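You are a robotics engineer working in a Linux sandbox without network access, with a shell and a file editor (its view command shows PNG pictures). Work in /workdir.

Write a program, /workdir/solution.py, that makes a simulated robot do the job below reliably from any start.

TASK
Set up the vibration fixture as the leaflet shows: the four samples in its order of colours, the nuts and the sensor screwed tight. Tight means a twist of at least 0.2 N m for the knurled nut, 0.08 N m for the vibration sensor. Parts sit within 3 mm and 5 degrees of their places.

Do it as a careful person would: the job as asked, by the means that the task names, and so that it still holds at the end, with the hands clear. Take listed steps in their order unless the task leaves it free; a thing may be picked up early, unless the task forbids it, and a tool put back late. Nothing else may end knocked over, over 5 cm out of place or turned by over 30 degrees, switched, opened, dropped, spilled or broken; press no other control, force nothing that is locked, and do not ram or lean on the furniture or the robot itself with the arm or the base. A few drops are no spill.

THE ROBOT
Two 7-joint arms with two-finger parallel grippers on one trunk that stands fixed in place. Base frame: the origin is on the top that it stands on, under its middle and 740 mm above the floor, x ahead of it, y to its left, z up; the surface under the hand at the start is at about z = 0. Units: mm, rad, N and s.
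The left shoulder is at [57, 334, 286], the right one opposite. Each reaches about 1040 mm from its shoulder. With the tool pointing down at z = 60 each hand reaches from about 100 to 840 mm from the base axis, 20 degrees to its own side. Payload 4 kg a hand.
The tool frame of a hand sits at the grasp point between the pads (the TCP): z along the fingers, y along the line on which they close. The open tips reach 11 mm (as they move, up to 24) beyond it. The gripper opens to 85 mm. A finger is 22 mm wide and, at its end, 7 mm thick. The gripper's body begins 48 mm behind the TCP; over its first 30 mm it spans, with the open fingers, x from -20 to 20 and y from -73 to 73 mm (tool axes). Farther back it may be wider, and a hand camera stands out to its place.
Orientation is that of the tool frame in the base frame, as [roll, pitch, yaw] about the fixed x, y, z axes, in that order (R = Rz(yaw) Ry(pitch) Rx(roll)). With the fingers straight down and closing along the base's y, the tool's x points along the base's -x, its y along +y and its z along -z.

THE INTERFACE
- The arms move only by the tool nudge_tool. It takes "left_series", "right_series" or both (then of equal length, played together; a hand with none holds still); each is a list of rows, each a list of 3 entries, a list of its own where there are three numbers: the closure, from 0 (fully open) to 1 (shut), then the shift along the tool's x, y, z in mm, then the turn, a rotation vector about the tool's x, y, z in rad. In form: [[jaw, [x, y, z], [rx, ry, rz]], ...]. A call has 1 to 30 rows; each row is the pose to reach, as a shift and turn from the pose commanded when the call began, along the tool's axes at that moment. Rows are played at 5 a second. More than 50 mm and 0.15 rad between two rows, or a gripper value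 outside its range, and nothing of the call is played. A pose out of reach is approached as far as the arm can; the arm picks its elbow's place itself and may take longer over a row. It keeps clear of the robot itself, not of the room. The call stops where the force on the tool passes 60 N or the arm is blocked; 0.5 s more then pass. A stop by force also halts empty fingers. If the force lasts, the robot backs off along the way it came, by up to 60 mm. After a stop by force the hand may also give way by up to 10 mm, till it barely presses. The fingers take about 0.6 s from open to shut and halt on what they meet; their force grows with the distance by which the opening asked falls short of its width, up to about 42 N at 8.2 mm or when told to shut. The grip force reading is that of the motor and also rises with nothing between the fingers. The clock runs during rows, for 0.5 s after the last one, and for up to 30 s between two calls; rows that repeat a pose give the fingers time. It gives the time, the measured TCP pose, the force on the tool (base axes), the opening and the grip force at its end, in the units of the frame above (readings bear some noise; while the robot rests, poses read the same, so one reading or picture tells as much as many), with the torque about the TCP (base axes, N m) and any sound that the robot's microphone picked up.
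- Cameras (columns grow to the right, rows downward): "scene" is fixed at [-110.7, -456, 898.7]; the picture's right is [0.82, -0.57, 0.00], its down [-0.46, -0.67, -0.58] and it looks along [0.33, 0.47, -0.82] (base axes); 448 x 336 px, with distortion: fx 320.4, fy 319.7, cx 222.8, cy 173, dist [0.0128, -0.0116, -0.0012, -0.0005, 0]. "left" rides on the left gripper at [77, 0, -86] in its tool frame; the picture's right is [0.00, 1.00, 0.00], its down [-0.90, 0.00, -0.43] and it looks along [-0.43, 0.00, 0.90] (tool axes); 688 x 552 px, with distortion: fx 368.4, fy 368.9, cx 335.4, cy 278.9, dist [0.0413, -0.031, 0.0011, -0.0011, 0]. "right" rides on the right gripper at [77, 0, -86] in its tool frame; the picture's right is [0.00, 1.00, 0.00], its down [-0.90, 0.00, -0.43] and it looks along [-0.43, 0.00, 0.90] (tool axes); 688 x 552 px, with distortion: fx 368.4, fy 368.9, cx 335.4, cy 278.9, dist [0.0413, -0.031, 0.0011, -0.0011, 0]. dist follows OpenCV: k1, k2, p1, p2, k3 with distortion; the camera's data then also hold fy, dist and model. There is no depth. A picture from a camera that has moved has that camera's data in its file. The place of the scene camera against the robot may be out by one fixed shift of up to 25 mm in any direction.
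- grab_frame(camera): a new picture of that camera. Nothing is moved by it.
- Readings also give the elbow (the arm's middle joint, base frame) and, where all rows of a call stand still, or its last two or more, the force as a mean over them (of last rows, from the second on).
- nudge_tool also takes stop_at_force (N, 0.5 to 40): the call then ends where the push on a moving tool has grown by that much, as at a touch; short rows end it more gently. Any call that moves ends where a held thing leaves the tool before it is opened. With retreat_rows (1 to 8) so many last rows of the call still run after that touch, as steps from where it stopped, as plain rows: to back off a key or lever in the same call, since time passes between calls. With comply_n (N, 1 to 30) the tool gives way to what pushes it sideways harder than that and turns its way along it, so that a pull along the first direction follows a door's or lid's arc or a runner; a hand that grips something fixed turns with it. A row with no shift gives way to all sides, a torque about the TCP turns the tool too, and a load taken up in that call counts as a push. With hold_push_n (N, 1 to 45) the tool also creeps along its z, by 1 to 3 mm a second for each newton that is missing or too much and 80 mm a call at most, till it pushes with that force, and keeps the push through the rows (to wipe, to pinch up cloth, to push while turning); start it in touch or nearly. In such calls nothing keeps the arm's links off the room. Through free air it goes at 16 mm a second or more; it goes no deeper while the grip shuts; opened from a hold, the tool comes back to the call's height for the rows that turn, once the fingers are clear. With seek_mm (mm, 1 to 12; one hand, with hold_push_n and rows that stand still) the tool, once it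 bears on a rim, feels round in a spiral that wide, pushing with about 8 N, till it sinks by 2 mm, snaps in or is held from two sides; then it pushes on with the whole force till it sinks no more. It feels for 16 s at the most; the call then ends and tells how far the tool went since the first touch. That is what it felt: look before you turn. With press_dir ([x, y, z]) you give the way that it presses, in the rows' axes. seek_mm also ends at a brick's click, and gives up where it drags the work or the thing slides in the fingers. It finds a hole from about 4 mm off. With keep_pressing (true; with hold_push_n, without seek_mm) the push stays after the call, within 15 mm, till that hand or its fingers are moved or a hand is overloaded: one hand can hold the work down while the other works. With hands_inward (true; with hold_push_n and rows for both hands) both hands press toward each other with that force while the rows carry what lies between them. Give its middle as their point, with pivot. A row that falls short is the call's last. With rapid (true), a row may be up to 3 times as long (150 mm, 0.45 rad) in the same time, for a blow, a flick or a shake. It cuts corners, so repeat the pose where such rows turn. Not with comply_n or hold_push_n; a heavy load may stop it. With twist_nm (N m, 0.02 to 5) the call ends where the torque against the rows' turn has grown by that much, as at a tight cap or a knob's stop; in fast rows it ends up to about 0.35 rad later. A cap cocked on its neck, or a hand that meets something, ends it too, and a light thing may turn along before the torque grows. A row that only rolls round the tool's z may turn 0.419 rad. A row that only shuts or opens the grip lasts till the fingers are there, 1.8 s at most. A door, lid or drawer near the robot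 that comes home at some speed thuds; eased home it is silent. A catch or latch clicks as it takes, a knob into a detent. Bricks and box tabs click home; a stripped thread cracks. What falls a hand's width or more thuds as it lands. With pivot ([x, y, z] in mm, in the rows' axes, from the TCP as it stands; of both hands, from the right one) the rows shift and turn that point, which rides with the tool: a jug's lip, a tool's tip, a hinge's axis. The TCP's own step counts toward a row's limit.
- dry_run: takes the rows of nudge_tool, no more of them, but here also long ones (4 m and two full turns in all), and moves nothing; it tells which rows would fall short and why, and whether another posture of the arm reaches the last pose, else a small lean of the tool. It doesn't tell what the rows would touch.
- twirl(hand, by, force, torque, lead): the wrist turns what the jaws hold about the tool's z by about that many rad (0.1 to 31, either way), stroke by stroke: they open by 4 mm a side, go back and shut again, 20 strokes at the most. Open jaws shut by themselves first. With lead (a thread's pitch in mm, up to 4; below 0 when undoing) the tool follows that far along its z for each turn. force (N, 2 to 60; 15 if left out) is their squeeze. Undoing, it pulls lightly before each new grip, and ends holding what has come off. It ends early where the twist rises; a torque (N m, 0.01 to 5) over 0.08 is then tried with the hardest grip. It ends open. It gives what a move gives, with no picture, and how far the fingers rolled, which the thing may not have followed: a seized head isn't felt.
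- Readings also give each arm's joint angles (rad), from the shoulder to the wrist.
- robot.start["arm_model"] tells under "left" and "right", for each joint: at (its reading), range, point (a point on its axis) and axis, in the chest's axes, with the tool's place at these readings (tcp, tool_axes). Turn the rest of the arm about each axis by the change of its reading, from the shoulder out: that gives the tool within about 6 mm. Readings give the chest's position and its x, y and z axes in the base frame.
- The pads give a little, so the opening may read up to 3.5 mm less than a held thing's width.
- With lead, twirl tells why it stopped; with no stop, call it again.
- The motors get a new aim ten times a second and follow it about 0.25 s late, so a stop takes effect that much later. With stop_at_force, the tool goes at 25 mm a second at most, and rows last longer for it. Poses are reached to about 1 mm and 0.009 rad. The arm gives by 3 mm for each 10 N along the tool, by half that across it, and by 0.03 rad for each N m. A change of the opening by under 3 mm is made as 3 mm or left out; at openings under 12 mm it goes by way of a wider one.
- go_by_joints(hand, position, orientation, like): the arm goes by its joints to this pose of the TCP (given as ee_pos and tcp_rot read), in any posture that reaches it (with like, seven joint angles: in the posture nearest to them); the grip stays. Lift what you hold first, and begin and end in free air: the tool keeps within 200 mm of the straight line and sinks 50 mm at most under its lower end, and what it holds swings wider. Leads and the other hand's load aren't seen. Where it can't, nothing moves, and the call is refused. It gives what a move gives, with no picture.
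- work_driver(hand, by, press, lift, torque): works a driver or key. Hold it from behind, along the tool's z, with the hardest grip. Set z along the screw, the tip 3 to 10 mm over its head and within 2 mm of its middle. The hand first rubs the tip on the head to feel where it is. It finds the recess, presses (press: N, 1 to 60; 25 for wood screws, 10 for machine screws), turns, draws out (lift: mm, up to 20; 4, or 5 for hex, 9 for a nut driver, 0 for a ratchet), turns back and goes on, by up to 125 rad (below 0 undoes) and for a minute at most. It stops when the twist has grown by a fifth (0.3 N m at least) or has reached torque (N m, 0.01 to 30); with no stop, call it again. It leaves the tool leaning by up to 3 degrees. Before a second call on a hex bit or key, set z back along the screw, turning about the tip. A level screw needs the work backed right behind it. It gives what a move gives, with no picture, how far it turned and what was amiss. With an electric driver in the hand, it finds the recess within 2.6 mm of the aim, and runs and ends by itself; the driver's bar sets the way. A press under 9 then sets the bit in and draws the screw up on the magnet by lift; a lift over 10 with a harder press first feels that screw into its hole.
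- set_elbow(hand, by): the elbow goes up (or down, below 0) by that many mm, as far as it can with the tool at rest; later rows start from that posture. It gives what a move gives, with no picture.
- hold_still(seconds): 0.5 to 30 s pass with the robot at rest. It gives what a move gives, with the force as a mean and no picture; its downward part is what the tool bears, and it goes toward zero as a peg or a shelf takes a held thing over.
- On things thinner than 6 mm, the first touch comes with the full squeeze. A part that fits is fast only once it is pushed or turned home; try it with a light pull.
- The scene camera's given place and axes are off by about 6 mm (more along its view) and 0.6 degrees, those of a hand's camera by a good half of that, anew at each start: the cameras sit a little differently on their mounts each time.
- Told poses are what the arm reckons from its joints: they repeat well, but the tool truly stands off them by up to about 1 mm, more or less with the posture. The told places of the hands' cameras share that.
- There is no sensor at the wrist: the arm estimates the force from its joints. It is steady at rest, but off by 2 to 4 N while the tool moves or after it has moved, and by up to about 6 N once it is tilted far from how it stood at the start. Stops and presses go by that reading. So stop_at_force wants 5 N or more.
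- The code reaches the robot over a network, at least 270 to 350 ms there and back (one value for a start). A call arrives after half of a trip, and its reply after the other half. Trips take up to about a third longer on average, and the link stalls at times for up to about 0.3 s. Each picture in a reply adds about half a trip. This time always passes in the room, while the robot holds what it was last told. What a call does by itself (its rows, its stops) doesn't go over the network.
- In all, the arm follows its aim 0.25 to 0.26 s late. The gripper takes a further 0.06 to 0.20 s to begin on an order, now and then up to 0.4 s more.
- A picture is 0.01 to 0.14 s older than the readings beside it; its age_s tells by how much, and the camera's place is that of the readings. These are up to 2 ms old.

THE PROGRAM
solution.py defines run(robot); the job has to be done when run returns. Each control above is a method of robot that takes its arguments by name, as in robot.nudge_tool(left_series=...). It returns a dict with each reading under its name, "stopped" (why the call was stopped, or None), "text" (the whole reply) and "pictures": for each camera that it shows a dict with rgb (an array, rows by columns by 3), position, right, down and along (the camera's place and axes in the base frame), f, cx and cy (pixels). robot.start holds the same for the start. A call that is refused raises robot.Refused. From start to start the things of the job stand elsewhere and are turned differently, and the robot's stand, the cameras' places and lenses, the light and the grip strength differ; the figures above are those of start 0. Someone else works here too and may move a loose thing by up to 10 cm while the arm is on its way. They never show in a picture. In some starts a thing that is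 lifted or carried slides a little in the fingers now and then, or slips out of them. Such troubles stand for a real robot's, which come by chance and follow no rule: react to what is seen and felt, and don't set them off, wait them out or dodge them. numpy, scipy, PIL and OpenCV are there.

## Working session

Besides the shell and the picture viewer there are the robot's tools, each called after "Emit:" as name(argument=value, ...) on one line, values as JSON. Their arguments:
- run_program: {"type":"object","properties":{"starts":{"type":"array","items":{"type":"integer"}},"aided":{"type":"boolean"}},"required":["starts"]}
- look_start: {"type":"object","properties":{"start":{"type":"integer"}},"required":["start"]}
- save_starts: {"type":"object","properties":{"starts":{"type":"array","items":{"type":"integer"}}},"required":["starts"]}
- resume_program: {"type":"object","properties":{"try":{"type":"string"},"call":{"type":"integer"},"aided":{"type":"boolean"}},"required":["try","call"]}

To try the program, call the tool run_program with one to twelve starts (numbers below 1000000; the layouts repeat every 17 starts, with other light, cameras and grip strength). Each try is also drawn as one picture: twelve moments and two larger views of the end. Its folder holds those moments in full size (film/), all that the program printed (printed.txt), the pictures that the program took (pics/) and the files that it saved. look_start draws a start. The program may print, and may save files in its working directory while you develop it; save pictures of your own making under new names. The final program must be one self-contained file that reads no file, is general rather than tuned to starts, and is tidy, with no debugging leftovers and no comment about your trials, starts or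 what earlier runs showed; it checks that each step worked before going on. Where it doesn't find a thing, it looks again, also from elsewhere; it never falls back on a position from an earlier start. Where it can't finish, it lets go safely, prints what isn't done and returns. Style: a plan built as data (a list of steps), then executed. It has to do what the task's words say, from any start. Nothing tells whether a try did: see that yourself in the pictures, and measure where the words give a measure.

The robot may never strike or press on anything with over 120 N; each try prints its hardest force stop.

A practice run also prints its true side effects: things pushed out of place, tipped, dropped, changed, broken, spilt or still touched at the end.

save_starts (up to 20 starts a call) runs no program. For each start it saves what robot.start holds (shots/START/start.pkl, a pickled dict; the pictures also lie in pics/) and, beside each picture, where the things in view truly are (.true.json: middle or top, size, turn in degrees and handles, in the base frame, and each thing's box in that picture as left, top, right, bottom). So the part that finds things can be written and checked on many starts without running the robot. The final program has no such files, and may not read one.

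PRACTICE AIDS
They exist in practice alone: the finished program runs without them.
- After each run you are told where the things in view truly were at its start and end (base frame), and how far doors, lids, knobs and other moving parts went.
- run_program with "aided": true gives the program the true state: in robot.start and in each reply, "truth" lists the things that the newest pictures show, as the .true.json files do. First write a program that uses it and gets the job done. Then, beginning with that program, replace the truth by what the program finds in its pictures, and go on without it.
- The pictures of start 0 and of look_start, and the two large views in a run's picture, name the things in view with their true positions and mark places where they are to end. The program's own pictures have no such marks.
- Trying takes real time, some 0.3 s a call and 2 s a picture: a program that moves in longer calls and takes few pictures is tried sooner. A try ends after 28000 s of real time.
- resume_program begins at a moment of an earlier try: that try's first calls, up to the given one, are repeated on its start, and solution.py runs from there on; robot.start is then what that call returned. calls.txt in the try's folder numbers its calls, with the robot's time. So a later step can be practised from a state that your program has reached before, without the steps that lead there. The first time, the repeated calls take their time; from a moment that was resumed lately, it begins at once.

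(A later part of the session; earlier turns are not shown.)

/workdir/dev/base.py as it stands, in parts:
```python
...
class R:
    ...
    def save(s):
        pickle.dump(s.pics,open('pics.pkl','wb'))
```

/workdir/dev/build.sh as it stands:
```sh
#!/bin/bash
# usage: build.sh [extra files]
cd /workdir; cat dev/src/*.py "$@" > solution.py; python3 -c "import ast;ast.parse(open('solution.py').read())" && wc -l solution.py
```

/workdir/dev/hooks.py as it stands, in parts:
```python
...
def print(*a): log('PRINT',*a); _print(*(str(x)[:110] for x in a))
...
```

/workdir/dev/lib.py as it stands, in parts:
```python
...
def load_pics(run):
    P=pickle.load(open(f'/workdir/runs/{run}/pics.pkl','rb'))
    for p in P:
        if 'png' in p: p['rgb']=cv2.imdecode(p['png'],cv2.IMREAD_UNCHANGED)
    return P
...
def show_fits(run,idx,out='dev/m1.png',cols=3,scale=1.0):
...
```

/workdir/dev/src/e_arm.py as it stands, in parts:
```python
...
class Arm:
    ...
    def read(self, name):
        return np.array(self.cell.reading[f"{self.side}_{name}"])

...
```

```bash
cd /workdir && cat dev/src/b_body.py dev/hooks.py dev/x_heap.py dev/x_steps.py dev/resume.py dev/ed.py dev/lib.py; ls runs | tail -20; nproc
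```

```text
# ---------------------------------------------------------------------------------------------
# The robot's body
# ---------------------------------------------------------------------------------------------

SIDE = {"left": 1, "right": -1}
UPPER_ARM, FOREARM, WRIST_TO_TCP = 421.0, 314.0, 310.0
JOINT_LIMIT = np.array((3.054, 2.199, 3.054, 2.531, 3.054, 2.042, 3.054))
SWIVELS = np.radians(np.arange(-75, 76, 15))
FULL_OPENING = 85.0
CAMERA_AT = np.array((77.0, 0.0, -86.0))

MAST = [Box(shift(z=10), np.array((0, 0, 15.0)), 48), box((-85, -15, 92), (70, 15, 106), 14),
        rod((6, 0, 100), (-158, 0, 718), 22), rod((-150, 0, 790), (-90, 0, 810), 70)]


def shoulder(side):
    return np.array((60.0, 330.0 * SIDE[side], 286.0))


def column(side):
    """The fixed foot of an arm, and the shoulder that turns on it."""
    x, y, z = shoulder(side)
    return [rod((x, y, 0), (x, y, z), 47), box((x - 62, y - 30, 0), (x, y + 30, 120)),
            rod((x, y, z - 45), (x, y, z), 62)]


def tip_reach(opening):
    """How far the finger tips stand out beyond the TCP."""
    return np.sqrt(57.15 ** 2 - (opening / 2 - 4.9) ** 2) - 32.6


def finger_boxes(opening):
    """The gripper as the hand camera sees it, in the tool frame."""
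    tip, inner = tip_reach(opening), opening / 2
    one = [box((-11.7, inner - 0.3, tip - 38), (11.7, inner + 8, tip - 1.5)),
           box((-9, inner + 5, tip - 40), (9, inner + 15, tip - 8)),
           box((-14, inner + 2, tip - 58), (14, inner + 26, tip - 38)),
           box((-20, max(inner - 2, 1.5), -80), (20, inner + 24, tip - 50)),
           box((-14, inner + 16, -90), (14, 78, tip - 48))]
    return one + placed(about(z=PI), one) + [box((-38, -42, -140), (38, 42, -74))]


def hand_balls(opening):
    """Centres and radii of balls that fill the hand up to the wrist, in the tool frame."""
    tip, inner = tip_reach(opening), opening / 2
    half = [(x, inner + 3.5, tip - back, 3.5) for x in (-7.5, -2.5, 2.5, 7.5) for back in (3.5, 9, 17, 26, 35)]
    half += [(x, inner + 8, tip - back, 5) for x in (-3, 3) for back in (16, 24, 32)]
    half += [(0, inner + 13, tip - 47, 13), (0, inner + 17, tip - 62, 16), (0, 55, -72, 19), (0, 25, -68, 20),
             (55, 22, -155, 25)]
    balls = half + [(x, -y, z, radius) for x, y, z, radius in half]
    balls += [(82, 0, -98, 22), (58, 0, -115, 20), (0, 0, -WRIST_TO_TCP, 52)]
    balls += [(0, 0, z, 40) for z in (-105, -140, -180, -220, -265)]
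    balls = np.array(balls, float)
    return balls[:, :3], balls[:, 3]


def euler_zyz(turns, sign):
    """The angles of three joints (roll, bend, roll) for these rotations, with the bend's sign given."""
    return (np.arctan2(sign * turns[..., 1, 2], sign * turns[..., 0, 2]),
            sign * np.arccos(np.clip(turns[..., 2, 2], -1, 1)),
            np.arctan2(sign * turns[..., 2, 1], -sign * turns[..., 2, 0]))


def postures(side, tools):
    """Joint angles (n, swivels, 7) and elbows for n tool poses, with the elbow up; and the wrists."""
    wrist = origin(tools) - WRIST_TO_TCP * tools[:, :3, 2]
    reach = wrist - shoulder(side)
    length = norm(reach, axis=1, keepdims=True)
    along = reach / length
    length = np.clip(length, UPPER_ARM - FOREARM + 1, UPPER_ARM + FOREARM - 1)
    across = np.cross(along, (0, 0, 1.0))
    across /= norm(across, axis=1, keepdims=True) + 1e-9
    foot = (UPPER_ARM ** 2 - FOREARM ** 2 + length ** 2) / (2 * length)
    out = np.cos(SWIVELS)[:, None] * np.cross(across, along)[:, None] + np.sin(SWIVELS)[:, None] * across[:, None]
    upper = ((foot * along)[:, None] + np.sqrt(UPPER_ARM ** 2 - foot ** 2)[:, None] * out) / UPPER_ARM
    lower = ((length * along)[:, None] - UPPER_ARM * upper) / FOREARM
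    hinge = np.cross(upper, lower)
    hinge /= norm(hinge, axis=-1, keepdims=True)
    upper_axes = np.stack((np.cross(hinge, upper), hinge, upper), -1)
    lower_axes = np.stack((np.cross(hinge, lower), hinge, lower), -1)
    in_wrist = np.swapaxes(lower_axes, -1, -2) @ (tools[:, None, :3, :3] * (-1, -1, 1))
    ahead, aside = (upper[..., :2] * along[:, None, :2]).sum(-1), (upper * across[:, None]).sum(-1)
    first = euler_zyz(upper_axes, np.where(ahead > -0.5 * np.abs(aside), 1, -1))
    last = euler_zyz(in_wrist, np.where(in_wrist[..., 0, 2] > -0.6 * np.abs(in_wrist[..., 1, 2]), 1, -1))
    bend = np.arccos(np.clip((upper * lower).sum(-1), -1, 1))
    sign = SIDE[side]
    joints = np.stack((*first, bend, *last), -1) * (-sign, 1, sign, 1, sign, 1, sign)
    return joints, shoulder(side) + UPPER_ARM * upper, wrist


def bearings(tools, centre):
    """The directions of the wrist from a point for these tool poses, 0 being straight ahead."""
    x, y, _ = (origin(tools) - WRIST_TO_TCP * tools[:, :3, 2] - centre).T
    return np.arctan2(y, x)


def winds_round(side, tools):
    """Whether this way takes the wrist round behind its shoulder, or round behind the mast to the other side."""
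    angles = bearings(tools, shoulder(side)), wrap(bearings(tools, (-100, 0, 0)) - 0.5 * SIDE[side])
    return (np.abs(np.diff(angles)) > PI).any()


def rated_postures(side, tools, robot, room):
    """The strain of each posture for each tool pose (inf if it can't be taken), and the postures.
    The arm picks its elbow's place with no regard to the room, so all likely places must clear it."""
    joints, elbow, wrist = postures(side, tools)
    share = np.linspace(0, 1, 6)[:, None]
    upper = shoulder(side) + share[1:] * (elbow - shoulder(side))[..., None, :]
    lower = elbow[..., None, :] + share[1:] * (wrist[:, None] - elbow)[..., None, :]
    links = np.concatenate((upper, lower), -2)
    free = np.minimum(clearance(links, 48.0, robot), clearance(links[:, 2:-2:2], 60.0, room).min(1, keepdims=True))
    spare = (JOINT_LIMIT - np.abs(joints)) / (1, 1, 1, 0.3, 1, 0.6, 2.0)
    lean = joints[:, len(SWIVELS) // 2, 1:2]
    bearing = np.abs(bearings(tools, shoulder(side)))[:, None]
    shortfalls = (8 * (np.maximum(0.6 - spare, 0) ** 2).sum(-1), 0.6 * SWIVELS ** 2, (1 - free / 60) ** 2,
                  6 * (0.4 - joints[..., 5]).clip(0, 0.4), 6 * (0.7 - joints[..., 3]).clip(0),
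                  10 * (0.25 - lean).clip(0), 3 * (bearing - 1.7).clip(0))
    barred = ((spare.min(-1) < 0.08) | (free < 0) | (joints[..., 3] < 0.3) | (elbow[..., 2] < 380)
              | (lean < -0.1) | (bearing > 2.85))
    return np.where(barred, np.inf, sum(shortfalls)), joints


def strain_along(strain, joints, first_roll):
    """The least strain with which the arm follows a way without its last joint passing its stop.
    Each pose that it can't take counts 1000; the last one counts much, as the arm is to work there."""
    neighbours = np.abs(SWIVELS - SWIVELS[:, None]) < 0.3
    total, roll = np.zeros(len(SWIVELS)), np.full(len(SWIVELS), first_roll)
    for cost, next_roll in zip(np.where(np.isinf(strain), 1000, strain), joints[..., 6]):
        total = cost + np.where(neighbours & (np.abs(next_roll[:, None] - roll) < 4.5), total, np.inf).min(1)
        roll = next_roll
    return (total + 12 * (cost - cost.min()).clip(max=10)).min()




import re,time,pickle,traceback,os,base64,zlib
np.set_printoptions(precision=2,suppress=True,linewidth=200)
LOG=open('log.txt','w'); T0=time.time(); PICS=[]; NCALL=[0]; TAG_=['']; FITS=[]; CELL=[None]
_print=print
def log(*a): _print(f'[{time.time()-T0:5.0f}]',*a,file=LOG,flush=True)
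def p6(T): return f"{origin(T)} {np.degrees(turn_of(T))}"
_call=Cell.call
def _logged(s,control,**k):
    t=time.time(); NCALL[0]+=1; CELL[0]=s
    opts={a:b for a,b in k.items() if 'series' not in a and a not in('like','orientation')}; n=''.join(a[0]+str(len(b)) for a,b in k.items() if 'series' in a)
    try: r=_call(s,control,**k)
    except Trouble as e: log(NCALL[0],control,'REFUSED',e); raise
    if control=='twirl' and 'fingers rolled' not in r: log('KEYS',list(r)); r['fingers rolled']=float(re.search(r'rolled: (-?[\d.]+)',r['text'])[1])
    h='left' if 'left_series' in k or k.get('hand')=='left' else 'right'
    if control=='grab_frame':
        p=dict(r['pictures'][k['camera']],hand=k['camera'],tag=TAG_[0],call=NCALL[0],truth=r.get('truth'),mount=s.arms[k['camera']].mount if k['camera'] in SIDE else None,reading={a:b for a,b in s.reading.items() if a not in('pictures','truth')})
        p['png']=cv2.imencode('.png',p.pop('rgb'))[1]; PICS.append(p)
        log(NCALL[0],'PIC',len(PICS)-1,k['camera'])
    elif control=='dry_run':
        if 'fall short' in r['text']: log(NCALL[0],'dry',r['text'][:100])
    else:
        extra=' '.join(l for l in r['text'].split('\n') if not l.startswith(('left_','right_','chest','time_s')))[:600] if (r['stopped'] or control!='nudge_tool' or 'seek_mm' in k or 'sound' in r['text'] or 'heard' in r['text']) else ''
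        extra=re.sub(r"(left|right) joints allow a turn about the tool's z of: \[[^]]*\]",'',extra).replace("left joints allow a turn about the tool's z of",'').replace("right joints allow a turn about the tool's z of",'').replace('the commanded pose now lies on the row\'s line, as far along as the tool got','')
        log(NCALL[0],control[:5],n,opts or '',f"t={r['time_s']:.0f}",np.array(r[h+'_ee_pos']),'F',np.array(r[h+'_wrist_force']),'M',np.array(r[h+'_moment']),'w',r[h+'_grip_width'],'q',r[h+'_joint angles'] if n and int(n[1:])>6 or not n else '',extra.replace('\n',' '))
    return r
Cell.call=_logged
SHAPES={id(v):k for k,v in list(globals().items()) if isinstance(v,Shape)}
_fit=fit_edges
def fit_edges(views,shape,pose,spread,axes=np.eye(3),screens=()):
    r=_fit(views,shape,pose,spread,axes,screens)
    if len(views)==1 and TAG_[0] and getattr(views[0],'index',-1)==len(PICS)-1:
        name=SHAPES.get(id(shape),'sample'); d=r[0]@inv(pose)
        FITS.append((len(PICS)-1,name,pose,r[0],r[1],spread,axes,list(map(tuple,screens))))
        log('    fit',name,axes.T@(origin(r[0])-origin(pose)),np.degrees(axes.T@turn_of(d)),f'{r[1]:.2f}')
    return r
_look=Arm.look
def _look2(s):
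    v=_look(s); v.index=len(PICS)-1; return v
Arm.look=_look2
def wrap_log(name,show=lambda *a,**k:''):
    f=globals()[name]
    def g(*a,**k):
        log('>',name,show(*a,**k))
        try: return f(*a,**k)
        except Trouble as e: log('< TROUBLE',name,e); raise
    g.__name__=name; globals()[name]=g
wrap_log('take',lambda arm,part,grip:f'{arm.side} {part.name} {origin(part.pose).round()} grip {part.grips.index(grip) if grip in part.grips else (round(grip.width,1),round(grip.cost,1))}')
wrap_log('put_down',lambda arm,pose:p6(pose))
wrap_log('line_up'); wrap_log('recover'); wrap_log('leave'); wrap_log('is_seated')
_m=Screwing.measure
def _m2(s):
    h=s.height; _m(s); log(f'  HEIGHT {h:.2f} -> {s.height:.2f} range {s.first:.1f} {s.last:.1f}')
Screwing.measure=_m2
_ev=Cell.evidence
def _ev2(c,views,part,pose):
    r=_ev(c,views,part,pose)
    if len(views)==1 and TAG_[0] and views[0].index==len(PICS)-1 and part.pose is not None: log(f'    sure {part.name} {r[0]:.2f} moved {norm(origin(r[1])-origin(part.pose)):.1f}')
    return r
Cell.evidence=_ev2
_sa=Arm.start_afresh
def _sa2(s): log('> AFRESH',s.side,s.read('joint angles')); _sa(s); log('< afresh',s.read('joint angles'))
Arm.start_afresh=_sa2
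_nm=next_move
def next_move(c,seat):
    t=time.process_time(); p,m=_nm(c,seat); log(f'  move cost {m.cost:.1f} stop {m.stop is not None} {time.process_time()-t:.0f}s'); return p,m
_s=Cell.search
def _s2(c,*a):
    L=c.lost(); _s(c,*a); log('  SEARCH',[(p.name,None if p.pose is None else origin(p.pose).round().tolist()) for p in L])
Cell.search=_s2
def print(*a): log('PRINT',*a); _print(*(str(x)[:110] for x in a))
def save_pics():
    c=CELL[0]
    pickle.dump(PICS,open('pics.pkl','wb')); pickle.dump(FITS,open('fits.pkl','wb')); pickle.dump(STATES,open('states.pkl','wb'))
    pickle.dump(dict(plate=c.plate,leaflet=c.leaflet,mounts={h:a.mount for h,a in c.arms.items()}),open('cell.pkl','wb'))
STATES={}
def dump_state(c,colours,steps,k):
    STATES[k]=dict(call=NCALL[0],k=k,colours=colours,plate=c.plate,leaflet=c.leaflet,holder=c.holder,
        arms={h:(a.mount,a.table_colour,a.closure) for h,a in c.arms.items()},
        parts=[(p.pose,p.last_seen,p.handled,p.fitted,p.seen_as is p.shape) for p in c.parts],
        seats=[None if s.part is None else c.parts.index(s.part) for _,s in steps])
def load_state(c,S):
    c.plate,c.leaflet,c.holder=S['plate'],S['leaflet'],S['holder']; NCALL[0]=S['call']
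    c.working=next((a for a in c.arms.values() if not a.parked),None)
    for h,a in c.arms.items(): a.mount,a.table_colour,a.closure=S['arms'][h]
    for p,(p.pose,p.last_seen,p.handled,p.fitted,bare) in zip(c.parts,S['parts']):
        if bare: p.seen_as=p.shape
    steps=plan(S['colours'])
    for (_,s),i in list(zip(steps,S['seats']))[:None if len(steps)==len(S['seats']) else 12]: s.part=None if i is None else c.parts[i]
    return S['colours'],steps,S['k']

_lal=look_at_load
def look_at_load(arm):
    try: return _lal(arm)
    finally:
        T=PICS[-1]['truth']
        if T and arm.load is not None:
            P=arm.aim@arm.hold; e=apply(P,[(arm.load.shape.corners.min(0)+arm.load.shape.corners.max(0))/2])[0]; t=min(T,key=lambda t:norm(t['centre']-e))
            log('  HOLD',origin(arm.hold)-origin(arm.grip.hold),np.degrees(turn_of(arm.hold@inv(arm.grip.hold))),'true-est',t['name'],arm.tool[:3,:3].T@(t['centre']-e),'tilt',t['tilt'])


def truth_of(c,name):
    key={'saddle':'saddle','bar':'clamp','nut':'nut','block':'block','tag':'lot tag','sensor':'vibration'}.get(name,name.split()[0])
    return [(apply(inv(c.plate),[t['centre']])[0].round().tolist(),t['tilt'],t['yaw']) for t in PICS[-1]['truth'] or [] if key in t['name']]
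def drop_over(c,seat,R):
    arm=fetch(c,seat); part=arm.load
    like=at_seat(arm,part,seat)[arm.grip].like
    goal=seat.way(c.plate@seat.pose@like@inv(arm.hold))[-1]
    arm.travel(goal); arm.line(shift(z=R.uniform(-12,15))@arm.aim)
    here=origin(inv(c.plate)@arm.aim@arm.hold)
    to=np.array((R.uniform(-100,50),R.uniform(-110,110)))
    d=c.plate[:3,:2]@(to-here[:2])*R.uniform(0,1)**2
    up=max(0,(75 if seat.kind!='tag' else 90)-here[2])*(norm(d)>15)
    with suppress(Trouble): arm.line(shift(z=up)@arm.aim,shift(*d[:2],up)@arm.aim)
    part.last_seen=origin(arm.aim@arm.hold); arm.load=None
    arm.set_opening(arm.grip.width+8)
    arm.rise(160); arm.set_opening(85); log('DROPPED',part.name,apply(inv(c.plate),[part.last_seen])[0])
    c.call('grab_frame',camera=arm.side); log('LIES',truth_of(c,part.name))
_best=StrayVolume.best
def _best2(s):
    r=_best(s); c=CELL[0]; log('  HEAP',s.part.name,f'{r[0]:.2f}',apply(inv(c.plate),[origin(r[1])])[0].round(),truth_of(c,s.part.name)); return r
StrayVolume.best=_best2
def run(robot):
    c=Cell(robot); CELL[0]=c; key=int(abs(robot.start['right_ee_pos'][0])*10); R=np.random.default_rng(key)
    drops={R.choice((0,1)),*R.choice((2,3,4,5),2,replace=False),R.choice((6,7)),11,20,21,23}
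    try:
        if 'RESUME' in globals(): colours,steps,k0=load_state(c,pickle.loads(base64.b64decode(RESUME)))
        else: colours=persist(c,get_bearings); steps=plan(colours); k0=0
        for k,(action,seat) in list(enumerate(steps))[k0:]:
            if 12<=k<20 or k==22: continue
            dump_state(c,colours,steps,k); TAG_[0]=f'{k} {seat.kind}'; log('=== STEP',k,seat.kind,'call',NCALL[0])
            try:
                if k in drops: persist(c,drop_over,seat,R)
                dump_state(c,colours,steps,k) if k in drops else None
                persist(c,action,seat)
                if k in drops: print('OK',seat.kind)
            except Trouble as e:
                print('FAILED',seat.kind,e)
                if k<8: break
                recover(c)
                for p in c.lost(): p.last_seen=None
            save_pics()
        stand_clear(c)
    except Exception as e:
        log(traceback.format_exc()); print('FAIL',TAG_[0],repr(e))
    finally: save_pics()
TRIES=4
def run(robot):
    c=Cell(robot); CELL[0]=c
    try:
        if 'RESUME' in globals(): colours,steps,k0=load_state(c,pickle.loads(base64.b64decode(RESUME)))
        else:
            colours=persist(c,get_bearings); steps=plan(colours); k0=0
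            log('plate',p6(c.plate),[p6(a.mount) for a in c.arms.values()],colours)
            for p in c.parts: log('part',p.name,None if p.pose is None else origin(p.pose).round())
        for k,(action,seat) in list(enumerate(steps))[k0:globals().get('LAST',99)]:
            dump_state(c,colours,steps,k); TAG_[0]=f'{k} {seat.kind}'; log('=== STEP',k,seat.kind,'call',NCALL[0])
            persist(c,action,seat); save_pics()
        dump_state(c,colours,steps,k+1); print('ALL DONE'); log('=== END')
        if globals().get('EXTRA'):
            for a,s in steps:
                if a is tighten: persist(c,a,s)
        stand_clear(c)
    except Exception as e:
        log(traceback.format_exc()); print('FAIL',TAG_[0],repr(e))
    finally: save_pics()
import sys,pickle,base64
S=pickle.load(open(f'/workdir/runs/{sys.argv[1]}/states.pkl','rb'))[int(sys.argv[2])]
open('/workdir/dev/resume_data.py','w').write(f'RESUME={base64.b64encode(pickle.dumps(S))!r}\nLAST={sys.argv[3] if len(sys.argv)>3 else 99}\n'); print('resume at call',S['call'])
def sub(f,a,b,cnt=1):
    f=[x for x in __import__('glob').glob(f'/workdir/dev/src/{f}_*.py')][0] if len(f)==1 else f
    s=open(f).read(); assert a in s,(f,a); open(f,'w').write(s.replace(a,b,cnt))
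def between(f,a,b,new):
    f=[x for x in __import__('glob').glob(f'/workdir/dev/src/{f}_*.py')][0] if len(f)==1 else f
    s=open(f).read(); i=s.index(a); j=s.index(b,i+1) if b else len(s); open(f,'w').write(s[:i]+new+s[j:])
import glob,pickle,sys,json,time
for f in sorted(glob.glob('/workdir/dev/src/[a-d]*.py')): exec(compile(open(f).read(),f,'exec'))
from PIL import Image,ImageDraw
np.set_printoptions(precision=2,suppress=True,linewidth=200)
class A:
    def __init__(s,side,m=np.zeros(6)): s.side=side; s.mount=frame(m[:3],m[3:6]); s.table_colour=None
def mkview(p,arms,screens=[]):
    h=p['hand'];r=p['reading']
    v=View(p,arms[h],frame(r[h+'_ee_pos'],Rotation.from_euler('xyz',r[h+'_tcp_rot']).as_rotvec()),r[h+'_grip_width'],screens); v.tag=p.get('tag'); return v
def overlay(v,shape,pose,size=480,pad=1.15,gamma=1,centre=None,half=None,draw=True,text=''):
    pts,_=shape.outline(apply(inv(pose),[v.eye])[0]); pts=apply(pose,pts); u=v.project(pts); ok=v.shows(pts)
    c=(u.min(0)+u.max(0))/2 if centre is None else v.project(np.array(centre,float)); h=int(max(np.ptp(u,axis=0))/2*pad)+3 if half is None else half
    x0,y0=int(c[0])-h,int(c[1])-h; z=size/(2*h)
    im=Image.fromarray((255*(v.rgb/255.)**gamma).astype(np.uint8)).crop((x0,y0,x0+2*h,y0+2*h)).resize((size,size),Image.BICUBIC); d=ImageDraw.Draw(im)
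    if draw:
        for x,y in (u[ok]-[x0,y0]+.5)*z: d.ellipse((x-1,y-1,x+1,y+1),fill=(255,0,255))
    d.text((3,3),text,fill=(255,0,0))
    return im
def sheet(ims,out,cols):
    w,h=ims[0].size; W=Image.new('RGB',(w*cols,h*((len(ims)+cols-1)//cols)))
    for i,im in enumerate(ims): W.paste(im,((i%cols)*w,(i//cols)*h))
    W.save(out)
def truth_pose(t):
    n=t['name']; c=np.array(t['centre']); y=np.radians(t['yaw'])
    if 'mated' in n: return sample_shape(n.split()[0]), shift(c[0],c[1],13.5)@about(z=y+PI/2)
    if n=='vee saddle': return SADDLE, shift(*c)@about(z=y)
    if n=='clamp bar': return BAR, shift(*c)@about(z=y)
    if n=='knurled nut': return NUT, shift(c[0],c[1],7.5)
    if n=='sensor block': return BLOCK, shift(c[0],c[1],10)@about(z=y)
    if n=='lot tag': return TAG, shift(c[0],c[1],30.5)@about(z=y)
    if n=='tag holder': return HOLDER, shift(c[0],c[1],0)@about(z=y)
    if n=='leaflet': return LEAFLET, shift(c[0],c[1],0)@about(z=y+PI/2)@shift(-96)
    if n=='vibration sensor': return SENSOR, shift(c[0],c[1],9.5)@about(z=y)@about(y=PI/2)@shift(z=-3.5)
def start_views(k):
    st=pickle.load(open(f'/workdir/shots/{k}/start.pkl','rb'))
    arms={h:A(h) for h in SIDE}
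    V=[mkview(dict(st['pictures'][h],hand=h,reading=st),arms) for h in SIDE]
    T={}
    for h in('left','right','scene'):
        for t in json.load(open(f'/workdir/shots/{k}/pics/000_{h}.true.json'))['things']: T[t['name'],tuple(t['centre'])]=t
    return V,list(T.values())
for f in sorted(glob.glob('/workdir/dev/src/[e-z]*.py')): exec(compile(open(f).read(),f,'exec'))
def load_pics(run):
    P=pickle.load(open(f'/workdir/runs/{run}/pics.pkl','rb'))
    for p in P:
        if 'png' in p: p['rgb']=cv2.imdecode(p['png'],cv2.IMREAD_UNCHANGED)
    return P
class Fake:
    class Refused(Exception): pass
    def __init__(s,r): s.start=r
def load_cell(run,index=-1):
    P=load_pics(run); d=pickle.load(open(f'/workdir/runs/{run}/cell.pkl','rb'))
    c=Cell(Fake(P[index]['reading'])); c.plate,c.leaflet=d['plate'],d['leaflet']; V=[]
    for h,m in d['mounts'].items(): c.arms[h].mount=m
    for p in P:
        if p['hand']=='scene': V.append(None); continue
        c.reading=p['reading']; a=c.arms[p['hand']]
        v=View(p,a,a.tool,a.opening,a.robot_around(at_rest=False)+a.links()[:2]); v.tag=p['tag']; v.reading=p['reading']; v.call=p['call']; v.truth=p['truth']; V.append(v)
    c.reading=P[index]['reading']
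    c.truth=list({(t['name'],tuple(np.round(np.array(t['centre'])/8))):t for p in P for t in p['truth'] or []}.values())
    return c,V
def topmap(c,V,step=2.5):
    u,v=np.mgrid[560:-520:-step,800:-800:-step]; P=apply(c.plate,np.c_[u.ravel(),v.ravel(),np.full(u.size,-18.)])
    acc=np.zeros(u.shape+(3,)); W=np.zeros(u.shape)
    for w in V:
        px=w.project(P).reshape(u.shape+(2,)); ok=(px>3).all(-1)&(px<(684,548)).all(-1)
        d=norm(P-w.eye,axis=1).reshape(u.shape); wt=ok*read_at(w.sight(0,placed(c.leaflet,LEAFLET_STAND[:1])),px)*((w.eye[2]/d)**8*(300/d)**2)
        acc+=wt[...,None]*read_at(w.rgb,px); W+=wt
    im=Image.fromarray((acc/(W[...,None]+1e-9)).astype(np.uint8)); d=ImageDraw.Draw(im)
    (f,r),(b,l)=TABLE_AREA; d.rectangle([(800-l)/step,(560-b)/step,(800-r)/step,(560-f)/step],outline='red')
    return im
NAMES={'vee saddle':'saddle','clamp bar':'bar','knurled nut':'nut','sensor block':'block','lot tag':'tag','vibration sensor':'sensor'}
def nm(t): return NAMES.get(t['name'],t['name'].replace('mated pair','sample'))
def truth_cell(k):
    V,T=start_views(k); st=pickle.load(open(f'/workdir/shots/{k}/start.pkl','rb'))
    c=Cell(Fake(st)); x,y,a={2:(249,-200,0),8:(250,100,0),15:(200,-130,0),6:(318,105,-45),16:(318,105,-45)}.get(k,(300,50,0))
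    c.plate=shift(x,y,18)@about(z=np.radians(a)); c.leaflet=c.plate@shift(175,100,-18)
    for t in T:
        if t['name']=='leaflet': c.leaflet=truth_pose(t)[1]
        p=next((p for p in c.parts if p.name==nm(t) and p.pose is None),None)
        if p and all(q.pose is None or norm(origin(q.pose)-t['centre'])>12 for q in c.parts): p.pose=truth_pose(t)[1]
    return c
def draw_cell(c,s=0.55):
    im=Image.new('RGB',(int(1200*s),int(950*s)),'white'); d=ImageDraw.Draw(im)
    px=lambda P:np.c_[600-P[:,1],750-P[:,0]]*s
    def poly(P,col): d.polygon([tuple(q) for q in cv2.convexHull(px(P).astype(np.float32))[:,0]],outline=col)
    for b in c.screens()+MAST+column('left')+column('right'):
        a=np.arange(16)*PI/8; P=apply(b.pose,np.array(list(itertools.product((-1,1),repeat=3)))*b.half)
        poly((P[:,None]+b.radius*np.c_[np.cos(a),np.sin(a),0*a]).reshape(-1,3),'grey')
    for p in c.parts:
        if p.pose is not None:
            for so in p.seen_as.solids: poly(apply(p.pose,so.points),{'steel':'purple','grey':'black','white':'cyan','yellow':'orange',None:'black'}.get(so.look,so.look))
    return im
def show_fits(run,idx,out='dev/m1.png',cols=3,scale=1.0):
    P=load_pics(run); F=pickle.load(open(f'/workdir/runs/{run}/fits.pkl','rb')); ims=[]
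    for i in idx:
        p=P[i]; a=A(p['hand']); a.mount=p['mount']; v=mkview(p,{p['hand']:a})
        im=Image.fromarray(v.rgb).resize((int(688*scale),int(552*scale)),Image.BICUBIC); d=ImageDraw.Draw(im)
        for k,name,p0,p1,su,spread,axes,scr in F:
            if k==i:
                sh=globals().get(name) if name!='sample' else sample_shape('red')
                pts=apply(p1,sh.outline(apply(inv(p1),[v.eye])[0])[0]); pts=pts[v.shows(pts,[Box(*b) for b in scr])]
                for x,y in (v.project(pts)+.5)*scale: d.point((x,y),fill=(255,0,255) if name!='PLATE' else (0,200,0))
        im=im.rotate(180); ImageDraw.Draw(im).text((3,3),f'{i} {p["tag"]}',fill='red'); ims.append(im)
    sheet(ims,out,cols)
def state_cell(run,k=0):
    S=pickle.load(open(f'/workdir/runs/{run}/states.pkl','rb'))[k]; P=load_pics(run)
    c=Cell(Fake(min(P,key=lambda p:abs(p['call']-S['call']))['reading']))
    c.plate,c.leaflet,c.holder=S['plate'],S['leaflet'],S['holder']
    for h,a in c.arms.items(): a.mount,a.table_colour,a.closure=S['arms'][h]
    for p,(p.pose,p.last_seen,p.handled,p.fitted,bare) in zip(c.parts,S['parts']):
        if bare: p.seen_as=p.shape
    return c
022_start11
022_start12
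022_start13
022_start14
023_start12
023_start14
023_start40
023_start42
024_start101
024_start102
024_start103
024_start104
025_start0
025_start1
025_start3
025_start4
026_start0
026_start5
026_start6
026_start9
2
```

```bash
cd /workdir && dev/build.sh && cp solution.py dev/solution_026clean.py && cp -r dev/src dev/src_026 && for r in 0 5 6 9; do echo == $r; grep -n -B7 "no longer where" runs/026_start$r/log.txt | grep -v "PRINT" | cut -c1-170 | grep -E "sure|TROUBLE|take" | head -24; done
```

```text
2247 solution.py
== 0
1411:[ 2483] < TROUBLE take the nut is no longer where it was
1834-[ 3488]     sure block 0.90 moved 1.6
1836-[ 3488]     sure block 0.01 moved 45.0
1838-[ 3488]     sure block 0.63 moved 16.7
1840-[ 3488]     sure block 0.64 moved 12.7
1841:[ 3488] < TROUBLE take the block is no longer where it was
2150-[ 3884]     sure tag 0.92 moved 1.6
2152-[ 3885]     sure tag 0.50 moved 11.3
2153-[ 3885]     sure tag 0.00 moved 31.6
2154:[ 3885] < TROUBLE take the tag is no longer where it was
2420-[ 4523]     sure tag 0.94 moved 1.2
2422-[ 4523]     sure tag 0.54 moved 2.5
2423-[ 4523]     sure tag 0.00 moved 31.3
2424:[ 4523] < TROUBLE take the tag is no longer where it was
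== 5
205-[  474]     sure saddle 0.90 moved 0.4
207-[  474]     sure saddle 0.90 moved 0.4
209-[  474]     sure saddle 0.00 moved 1.8
211-[  474]     sure saddle 0.93 moved 0.4
212:[  474] < TROUBLE take the saddle is no longer where it was
== 6
== 9
```

```bash
cd /workdir && sed -n 1822,1841p runs/026_start0/log.txt | cut -c1-220; echo; sed -n 2140,2154p runs/026_start0/log.txt | cut -c1-220; echo; sed -n 186,225p runs/026_start5/log.txt | cut -c1-200
```

```text
[ 3475] 1598 go_by  {'hand': 'right', 'position': [470.0, -230.0, 430.0]} t=3716 [ 470.  -229.5  429.4] F [-2.2  1.1 -1. ] M [-0.06 -0.42 -0.04] w 85.3 q [0.25, 0.265, 0.016, 1.154, 0.0, 1.721, 1.21] 
[ 3475] < afresh [0.25 0.27 0.02 1.15 0.   1.72 1.21]
[ 3478] 1600 nudge r16  t=3721 [ 288.3 -719.5  408.5] F [-1.2  0.6 -2.5] M [-0.23 -0.3   0.06] w 85.3 q [-0.822, 0.344, 0.358, 1.126, -0.122, 1.696, 2.285] 
[ 3482] 1602 nudge l22  t=3727 [329.4 506.  188.5] F [-0.5  1.3  2.1] M [ 0.09  0.18 -0.02] w 85.3 q [-0.428, 0.429, 0.768, 2.009, -0.689, 1.299, 0.597] 
[ 3484] 1603 nudge l11  t=3730 [349.5 401.2  76.6] F [0.6 1.  2. ] M [ 0.11  0.41 -0.15] w 85.3 q [-0.421, 0.813, 0.726, 2.271, -1.133, 1.306, 0.068] 
[ 3486] 1604 set_e  {'hand': 'left', 'by': 40.65090063404227} t=3732 [349.5 401.6  76.7] F [0.5 0.9 2.3] M [ 0.17  0.22 -0.01] w 85.3 q [-0.798, 0.703, 0.188, 2.255, -0.997, 0.972, -0.131] 
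[ 3487] 1605 PIC 341 left
[ 3488]     fit BLOCK [-0.6  -1.45  0.  ] [-0.    0.   -3.67] 0.90
[ 3488]     sure block 0.90 moved 1.6
[ 3488]     fit BLOCK [-0.53  2.18  0.  ] [ 0.    0.   -1.13] 0.44
[ 3488]     sure block 0.68 moved 2.1
[ 3488]     fit BLOCK [ 0.01 -0.01  0.  ] [-0.  0.  2.] 0.90
[ 3488]     sure block 0.90 moved 1.6
[ 3488]     fit BLOCK [-6.86  5.91  0.  ] [-0.   -0.    1.37] 0.15
[ 3488]     sure block 0.01 moved 45.0
[ 3488]     fit BLOCK [ 0.85 -6.21  0.  ] [0.   0.   1.61] 0.40
[ 3488]     sure block 0.63 moved 16.7
[ 3488]     fit BLOCK [ 0.91 -0.17  0.  ] [-0.    0.    4.86] 0.43
[ 3488]     sure block 0.64 moved 12.7
[ 3488] < TROUBLE take the block is no longer where it was

[ 3845] 1785 set_e  {'hand': 'right', 'by': 57.71127423019652} t=4105 [245.8 -64.9 121.4] F [-2.1  0.5 -2.5] M [ 0.21 -0.12 -0.03] w 85.3 q [0.394, 0.374, -0.124, 2.323, -0.843, 0.606, 1.337] 
[ 3846] 1786 PIC 381 right
[ 3850] 1788 nudge r15  t=4111 [227.7   5.1 141.4] F [-2.1  0.5 -2.5] M [-0.1  -0.53  0.02] w 85.3 q [1.328, 0.503, 0.065, 1.829, 0.222, 1.023, 0.693] 
[ 3851] 1789 PIC 382 right
[ 3865]   HEAP tag 0.93 [-66. -54.  15.] [([-67.0, -54.0, 15.0], 51, 90.0)]
[ 3869]   move cost 22.2 stop True 4s
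[ 3869] > take right tag [234.  -4.  33.] grip (np.float64(50.1), 2.2)
[ 3883] 1791 nudge r15  t=4133 [251.   -4.3 110.2] F [-1.3  1.  -1.6] M [-0.13 -0.01 -0.03] w 85.3 q [0.471, 0.721, -0.45, 1.737, -0.096, 1.066, 2.327] 
[ 3884] 1792 PIC 383 right
[ 3884]     fit TAG [ 0.29 -1.58  0.  ] [-0.   -0.   -0.13] 0.68
[ 3884]     sure tag 0.92 moved 1.6
[ 3885]     fit TAG [-0.67 -1.84  0.  ] [  0.     0.   -10.88] 0.38
[ 3885]     sure tag 0.50 moved 11.3
[ 3885]     sure tag 0.00 moved 31.6
[ 3885] < TROUBLE take the tag is no longer where it was

[  422] 212 nudge r13  t=479 [ 262.4 -522.   320. ] F [ 0.4 -1.3 -1.2] M [0.32 0.14 0.  ] w 84.7 q [-0.417, 0.3, 0.387, 1.593, -0.009, 1.744, 2.44] 
[  423] 213 PIC 45 right
[  425] 215 nudge r12  t=484 [ 290.  -720.9  410.3] F [-0.3 -1.6 -2.4] M [ 0.23 -0.08  0.03] w 84.7 q [-0.698, 0.361, 0.56, 1.121, -0.188, 1.709, 2.347] 
[  429] 217 nudge l22  t=490 [ 99.3 -39.8 411.9] F [-0.5 -2.1  0.8] M [ 0.38 -0.14  0.01] w 85.0 q [0.621, 0.278, -0.677, 1.367, -0.281, 1.663, 0.806] 
[  430] 218 nudge l4  t=492 [ 65.8 -69.4 321. ] F [ 0.  -2.4  0.3] M [0.42 0.07 0.01] w 85.0 q  
[  431] 219 PIC 46 left
[  435] 221 nudge l22  t=499 [378.2 577.  345.5] F [ 0.5 -1.8  0.8] M [0.17 0.16 0.02] w 85.0 q [-0.836, 0.3, -0.052, 1.398, -0.162, 1.56, 2.011] 
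[  436] 222 nudge l4  t=501 [308.2 682.8 345. ] F [-0.5 -2.   1. ] M [ 0.27 -0.04  0.21] w 85.0 q  
[  437] 223 PIC 47 left
[  439] 225 nudge l4  t=504 [289.3 719.9 409.3] F [-0.3 -2.7  0.3] M [ 0.29 -0.04  0.02] w 85.0 q  
[  442] 227 nudge r17  t=509 [ 607.7 -290.1  321.2] F [ 0.6 -0.6  2.4] M [ 0.12 -0.05  0.01] w 84.7 q [0.108, 0.429, 0.435, 1.41, -0.675, 1.253, 0.531] 
[  443] 228 PIC 48 right
[  458]   SEARCH [('saddle', [271.0, 286.0, 10.0]), ('saddle', None)]
[  459]   move cost 1.6 stop False 18s
[  459] > take right saddle [271. 286.  10.] grip 0
[  471] 230 nudge r22  t=530 [380.9 118.3 159.6] F [ 0.6 -2.  -1.6] M [ 0.29 -0.01  0.01] w 84.7 q [0.817, 0.681, -0.079, 1.382, -0.117, 1.054, 1.414] 
[  473] 231 nudge r9  t=532 [288.3 285.1  94. ] F [-0.6 -0.5 -0.9] M [ 0.13 -0.23 -0.1 ] w 84.7 q [1.026, 1.145, -0.295, 0.674, 0.04, 1.438, 1.944] 
[  474] 232 PIC 49 right
[  474]     fit SADDLE [-0.17 -0.38  0.  ] [ 0.    0.   -0.04] 0.90
[  474]     sure saddle 0.90 moved 0.4
[  474]     fit SADDLE [-0.18 -0.38  0.  ] [ 0.    0.   -0.75] 0.90
[  474]     sure saddle 0.90 moved 0.4
[  474]     fit SADDLE [-1.41 -0.56  0.  ] [-0.   0.  -0.5] 0.30
[  474]     sure saddle 0.00 moved 1.8
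[  474]     fit SADDLE [-0.21 -0.38  0.  ] [ 0.   -0.   -0.75] 0.99
[  474]     sure saddle 0.93 moved 0.4
[  474] < TROUBLE take the saddle is no longer where it was
[  474] PRINT Mishap: the saddle is no longer where it was
[  474] > recover 
[  475] 233 nudge r4 {'stop_at_force': 15} t=535 [288.  285.5 114. ] F [-1.1 -1.3 -1.7] M [ 0.24 -0.21 -0.09] w 84.7 q  
[  476] 234 nudge r4  t=537 [299.4 285.  157.9] F [-0.8 -2.3 -2.8] M [ 0.3  -0.11 -0.13] w 84.7 q  
[  480] PRINT Mishap: no hand can get at the saddle
[  480] > recover 
[  484] 236 nudge r9  t=543 [302.8 264.3 320.8] F [ 2.  -0.6 -0.8] M [0.1  0.31 0.06] w 84.7 q [0.909, 0.529, -0.257, 1.241, -0.136, 0.963, 1.511] 
[  485] 237 PIC 50 right
[  488] 239 nudge r19  t=548 [ 461.8 -423.2  323. ] F [ 0.6 -2.1 -0.3] M [ 0.44  0.1  -0.09] w 84.7 q [-0.288, 0.517, 0.276, 1.243, -0.391, 1.812, 1.642] 
[  489] 240 PIC 51 right
[  492] 242 nudge r11  t=553 [ 290.  -720.8  410.1] F [ 0.1 -1.  -0.7] M [0.25 0.02 0.02] w 84.7 q [-0.885, 0.344, 0.253, 1.114, -0.086, 1.696, 2.251] 
[  497] 244 nudge l22  t=559 [226.4  37.2 411.3] F [ 1.2 -1.3 -1. ] M [0.08 0.31 0.08] w 85.0 q [0.323, 0.215, -0.721, 1.367, -0.066, 1.735, 1.81] 
[  498] 245 nudge l6  t=561 [100.9 -79.9 347.8] F [-0.8 -1.5  0.6] M [ 0.31 -0.04 -0.08] w 85.0 q  
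```

```bash
cd /workdir && cat > dev/t.py <<'E'
exec(open('dev/lib.py').read())
show_fits('026_start5',[49],cols=1,scale=1.4)
P=load_pics('026_start5')
print([ (t['name'],t['centre'],t['tilt'],t['yaw']) for t in P[49]['truth'] if 'saddle' in t['name']])
Image.fromarray((255*(P[49]['rgb']/255.)**0.6).astype(np.uint8)).rotate(180).save('dev/m2.png')
E
python3 dev/t.py
```

```text
[]
```

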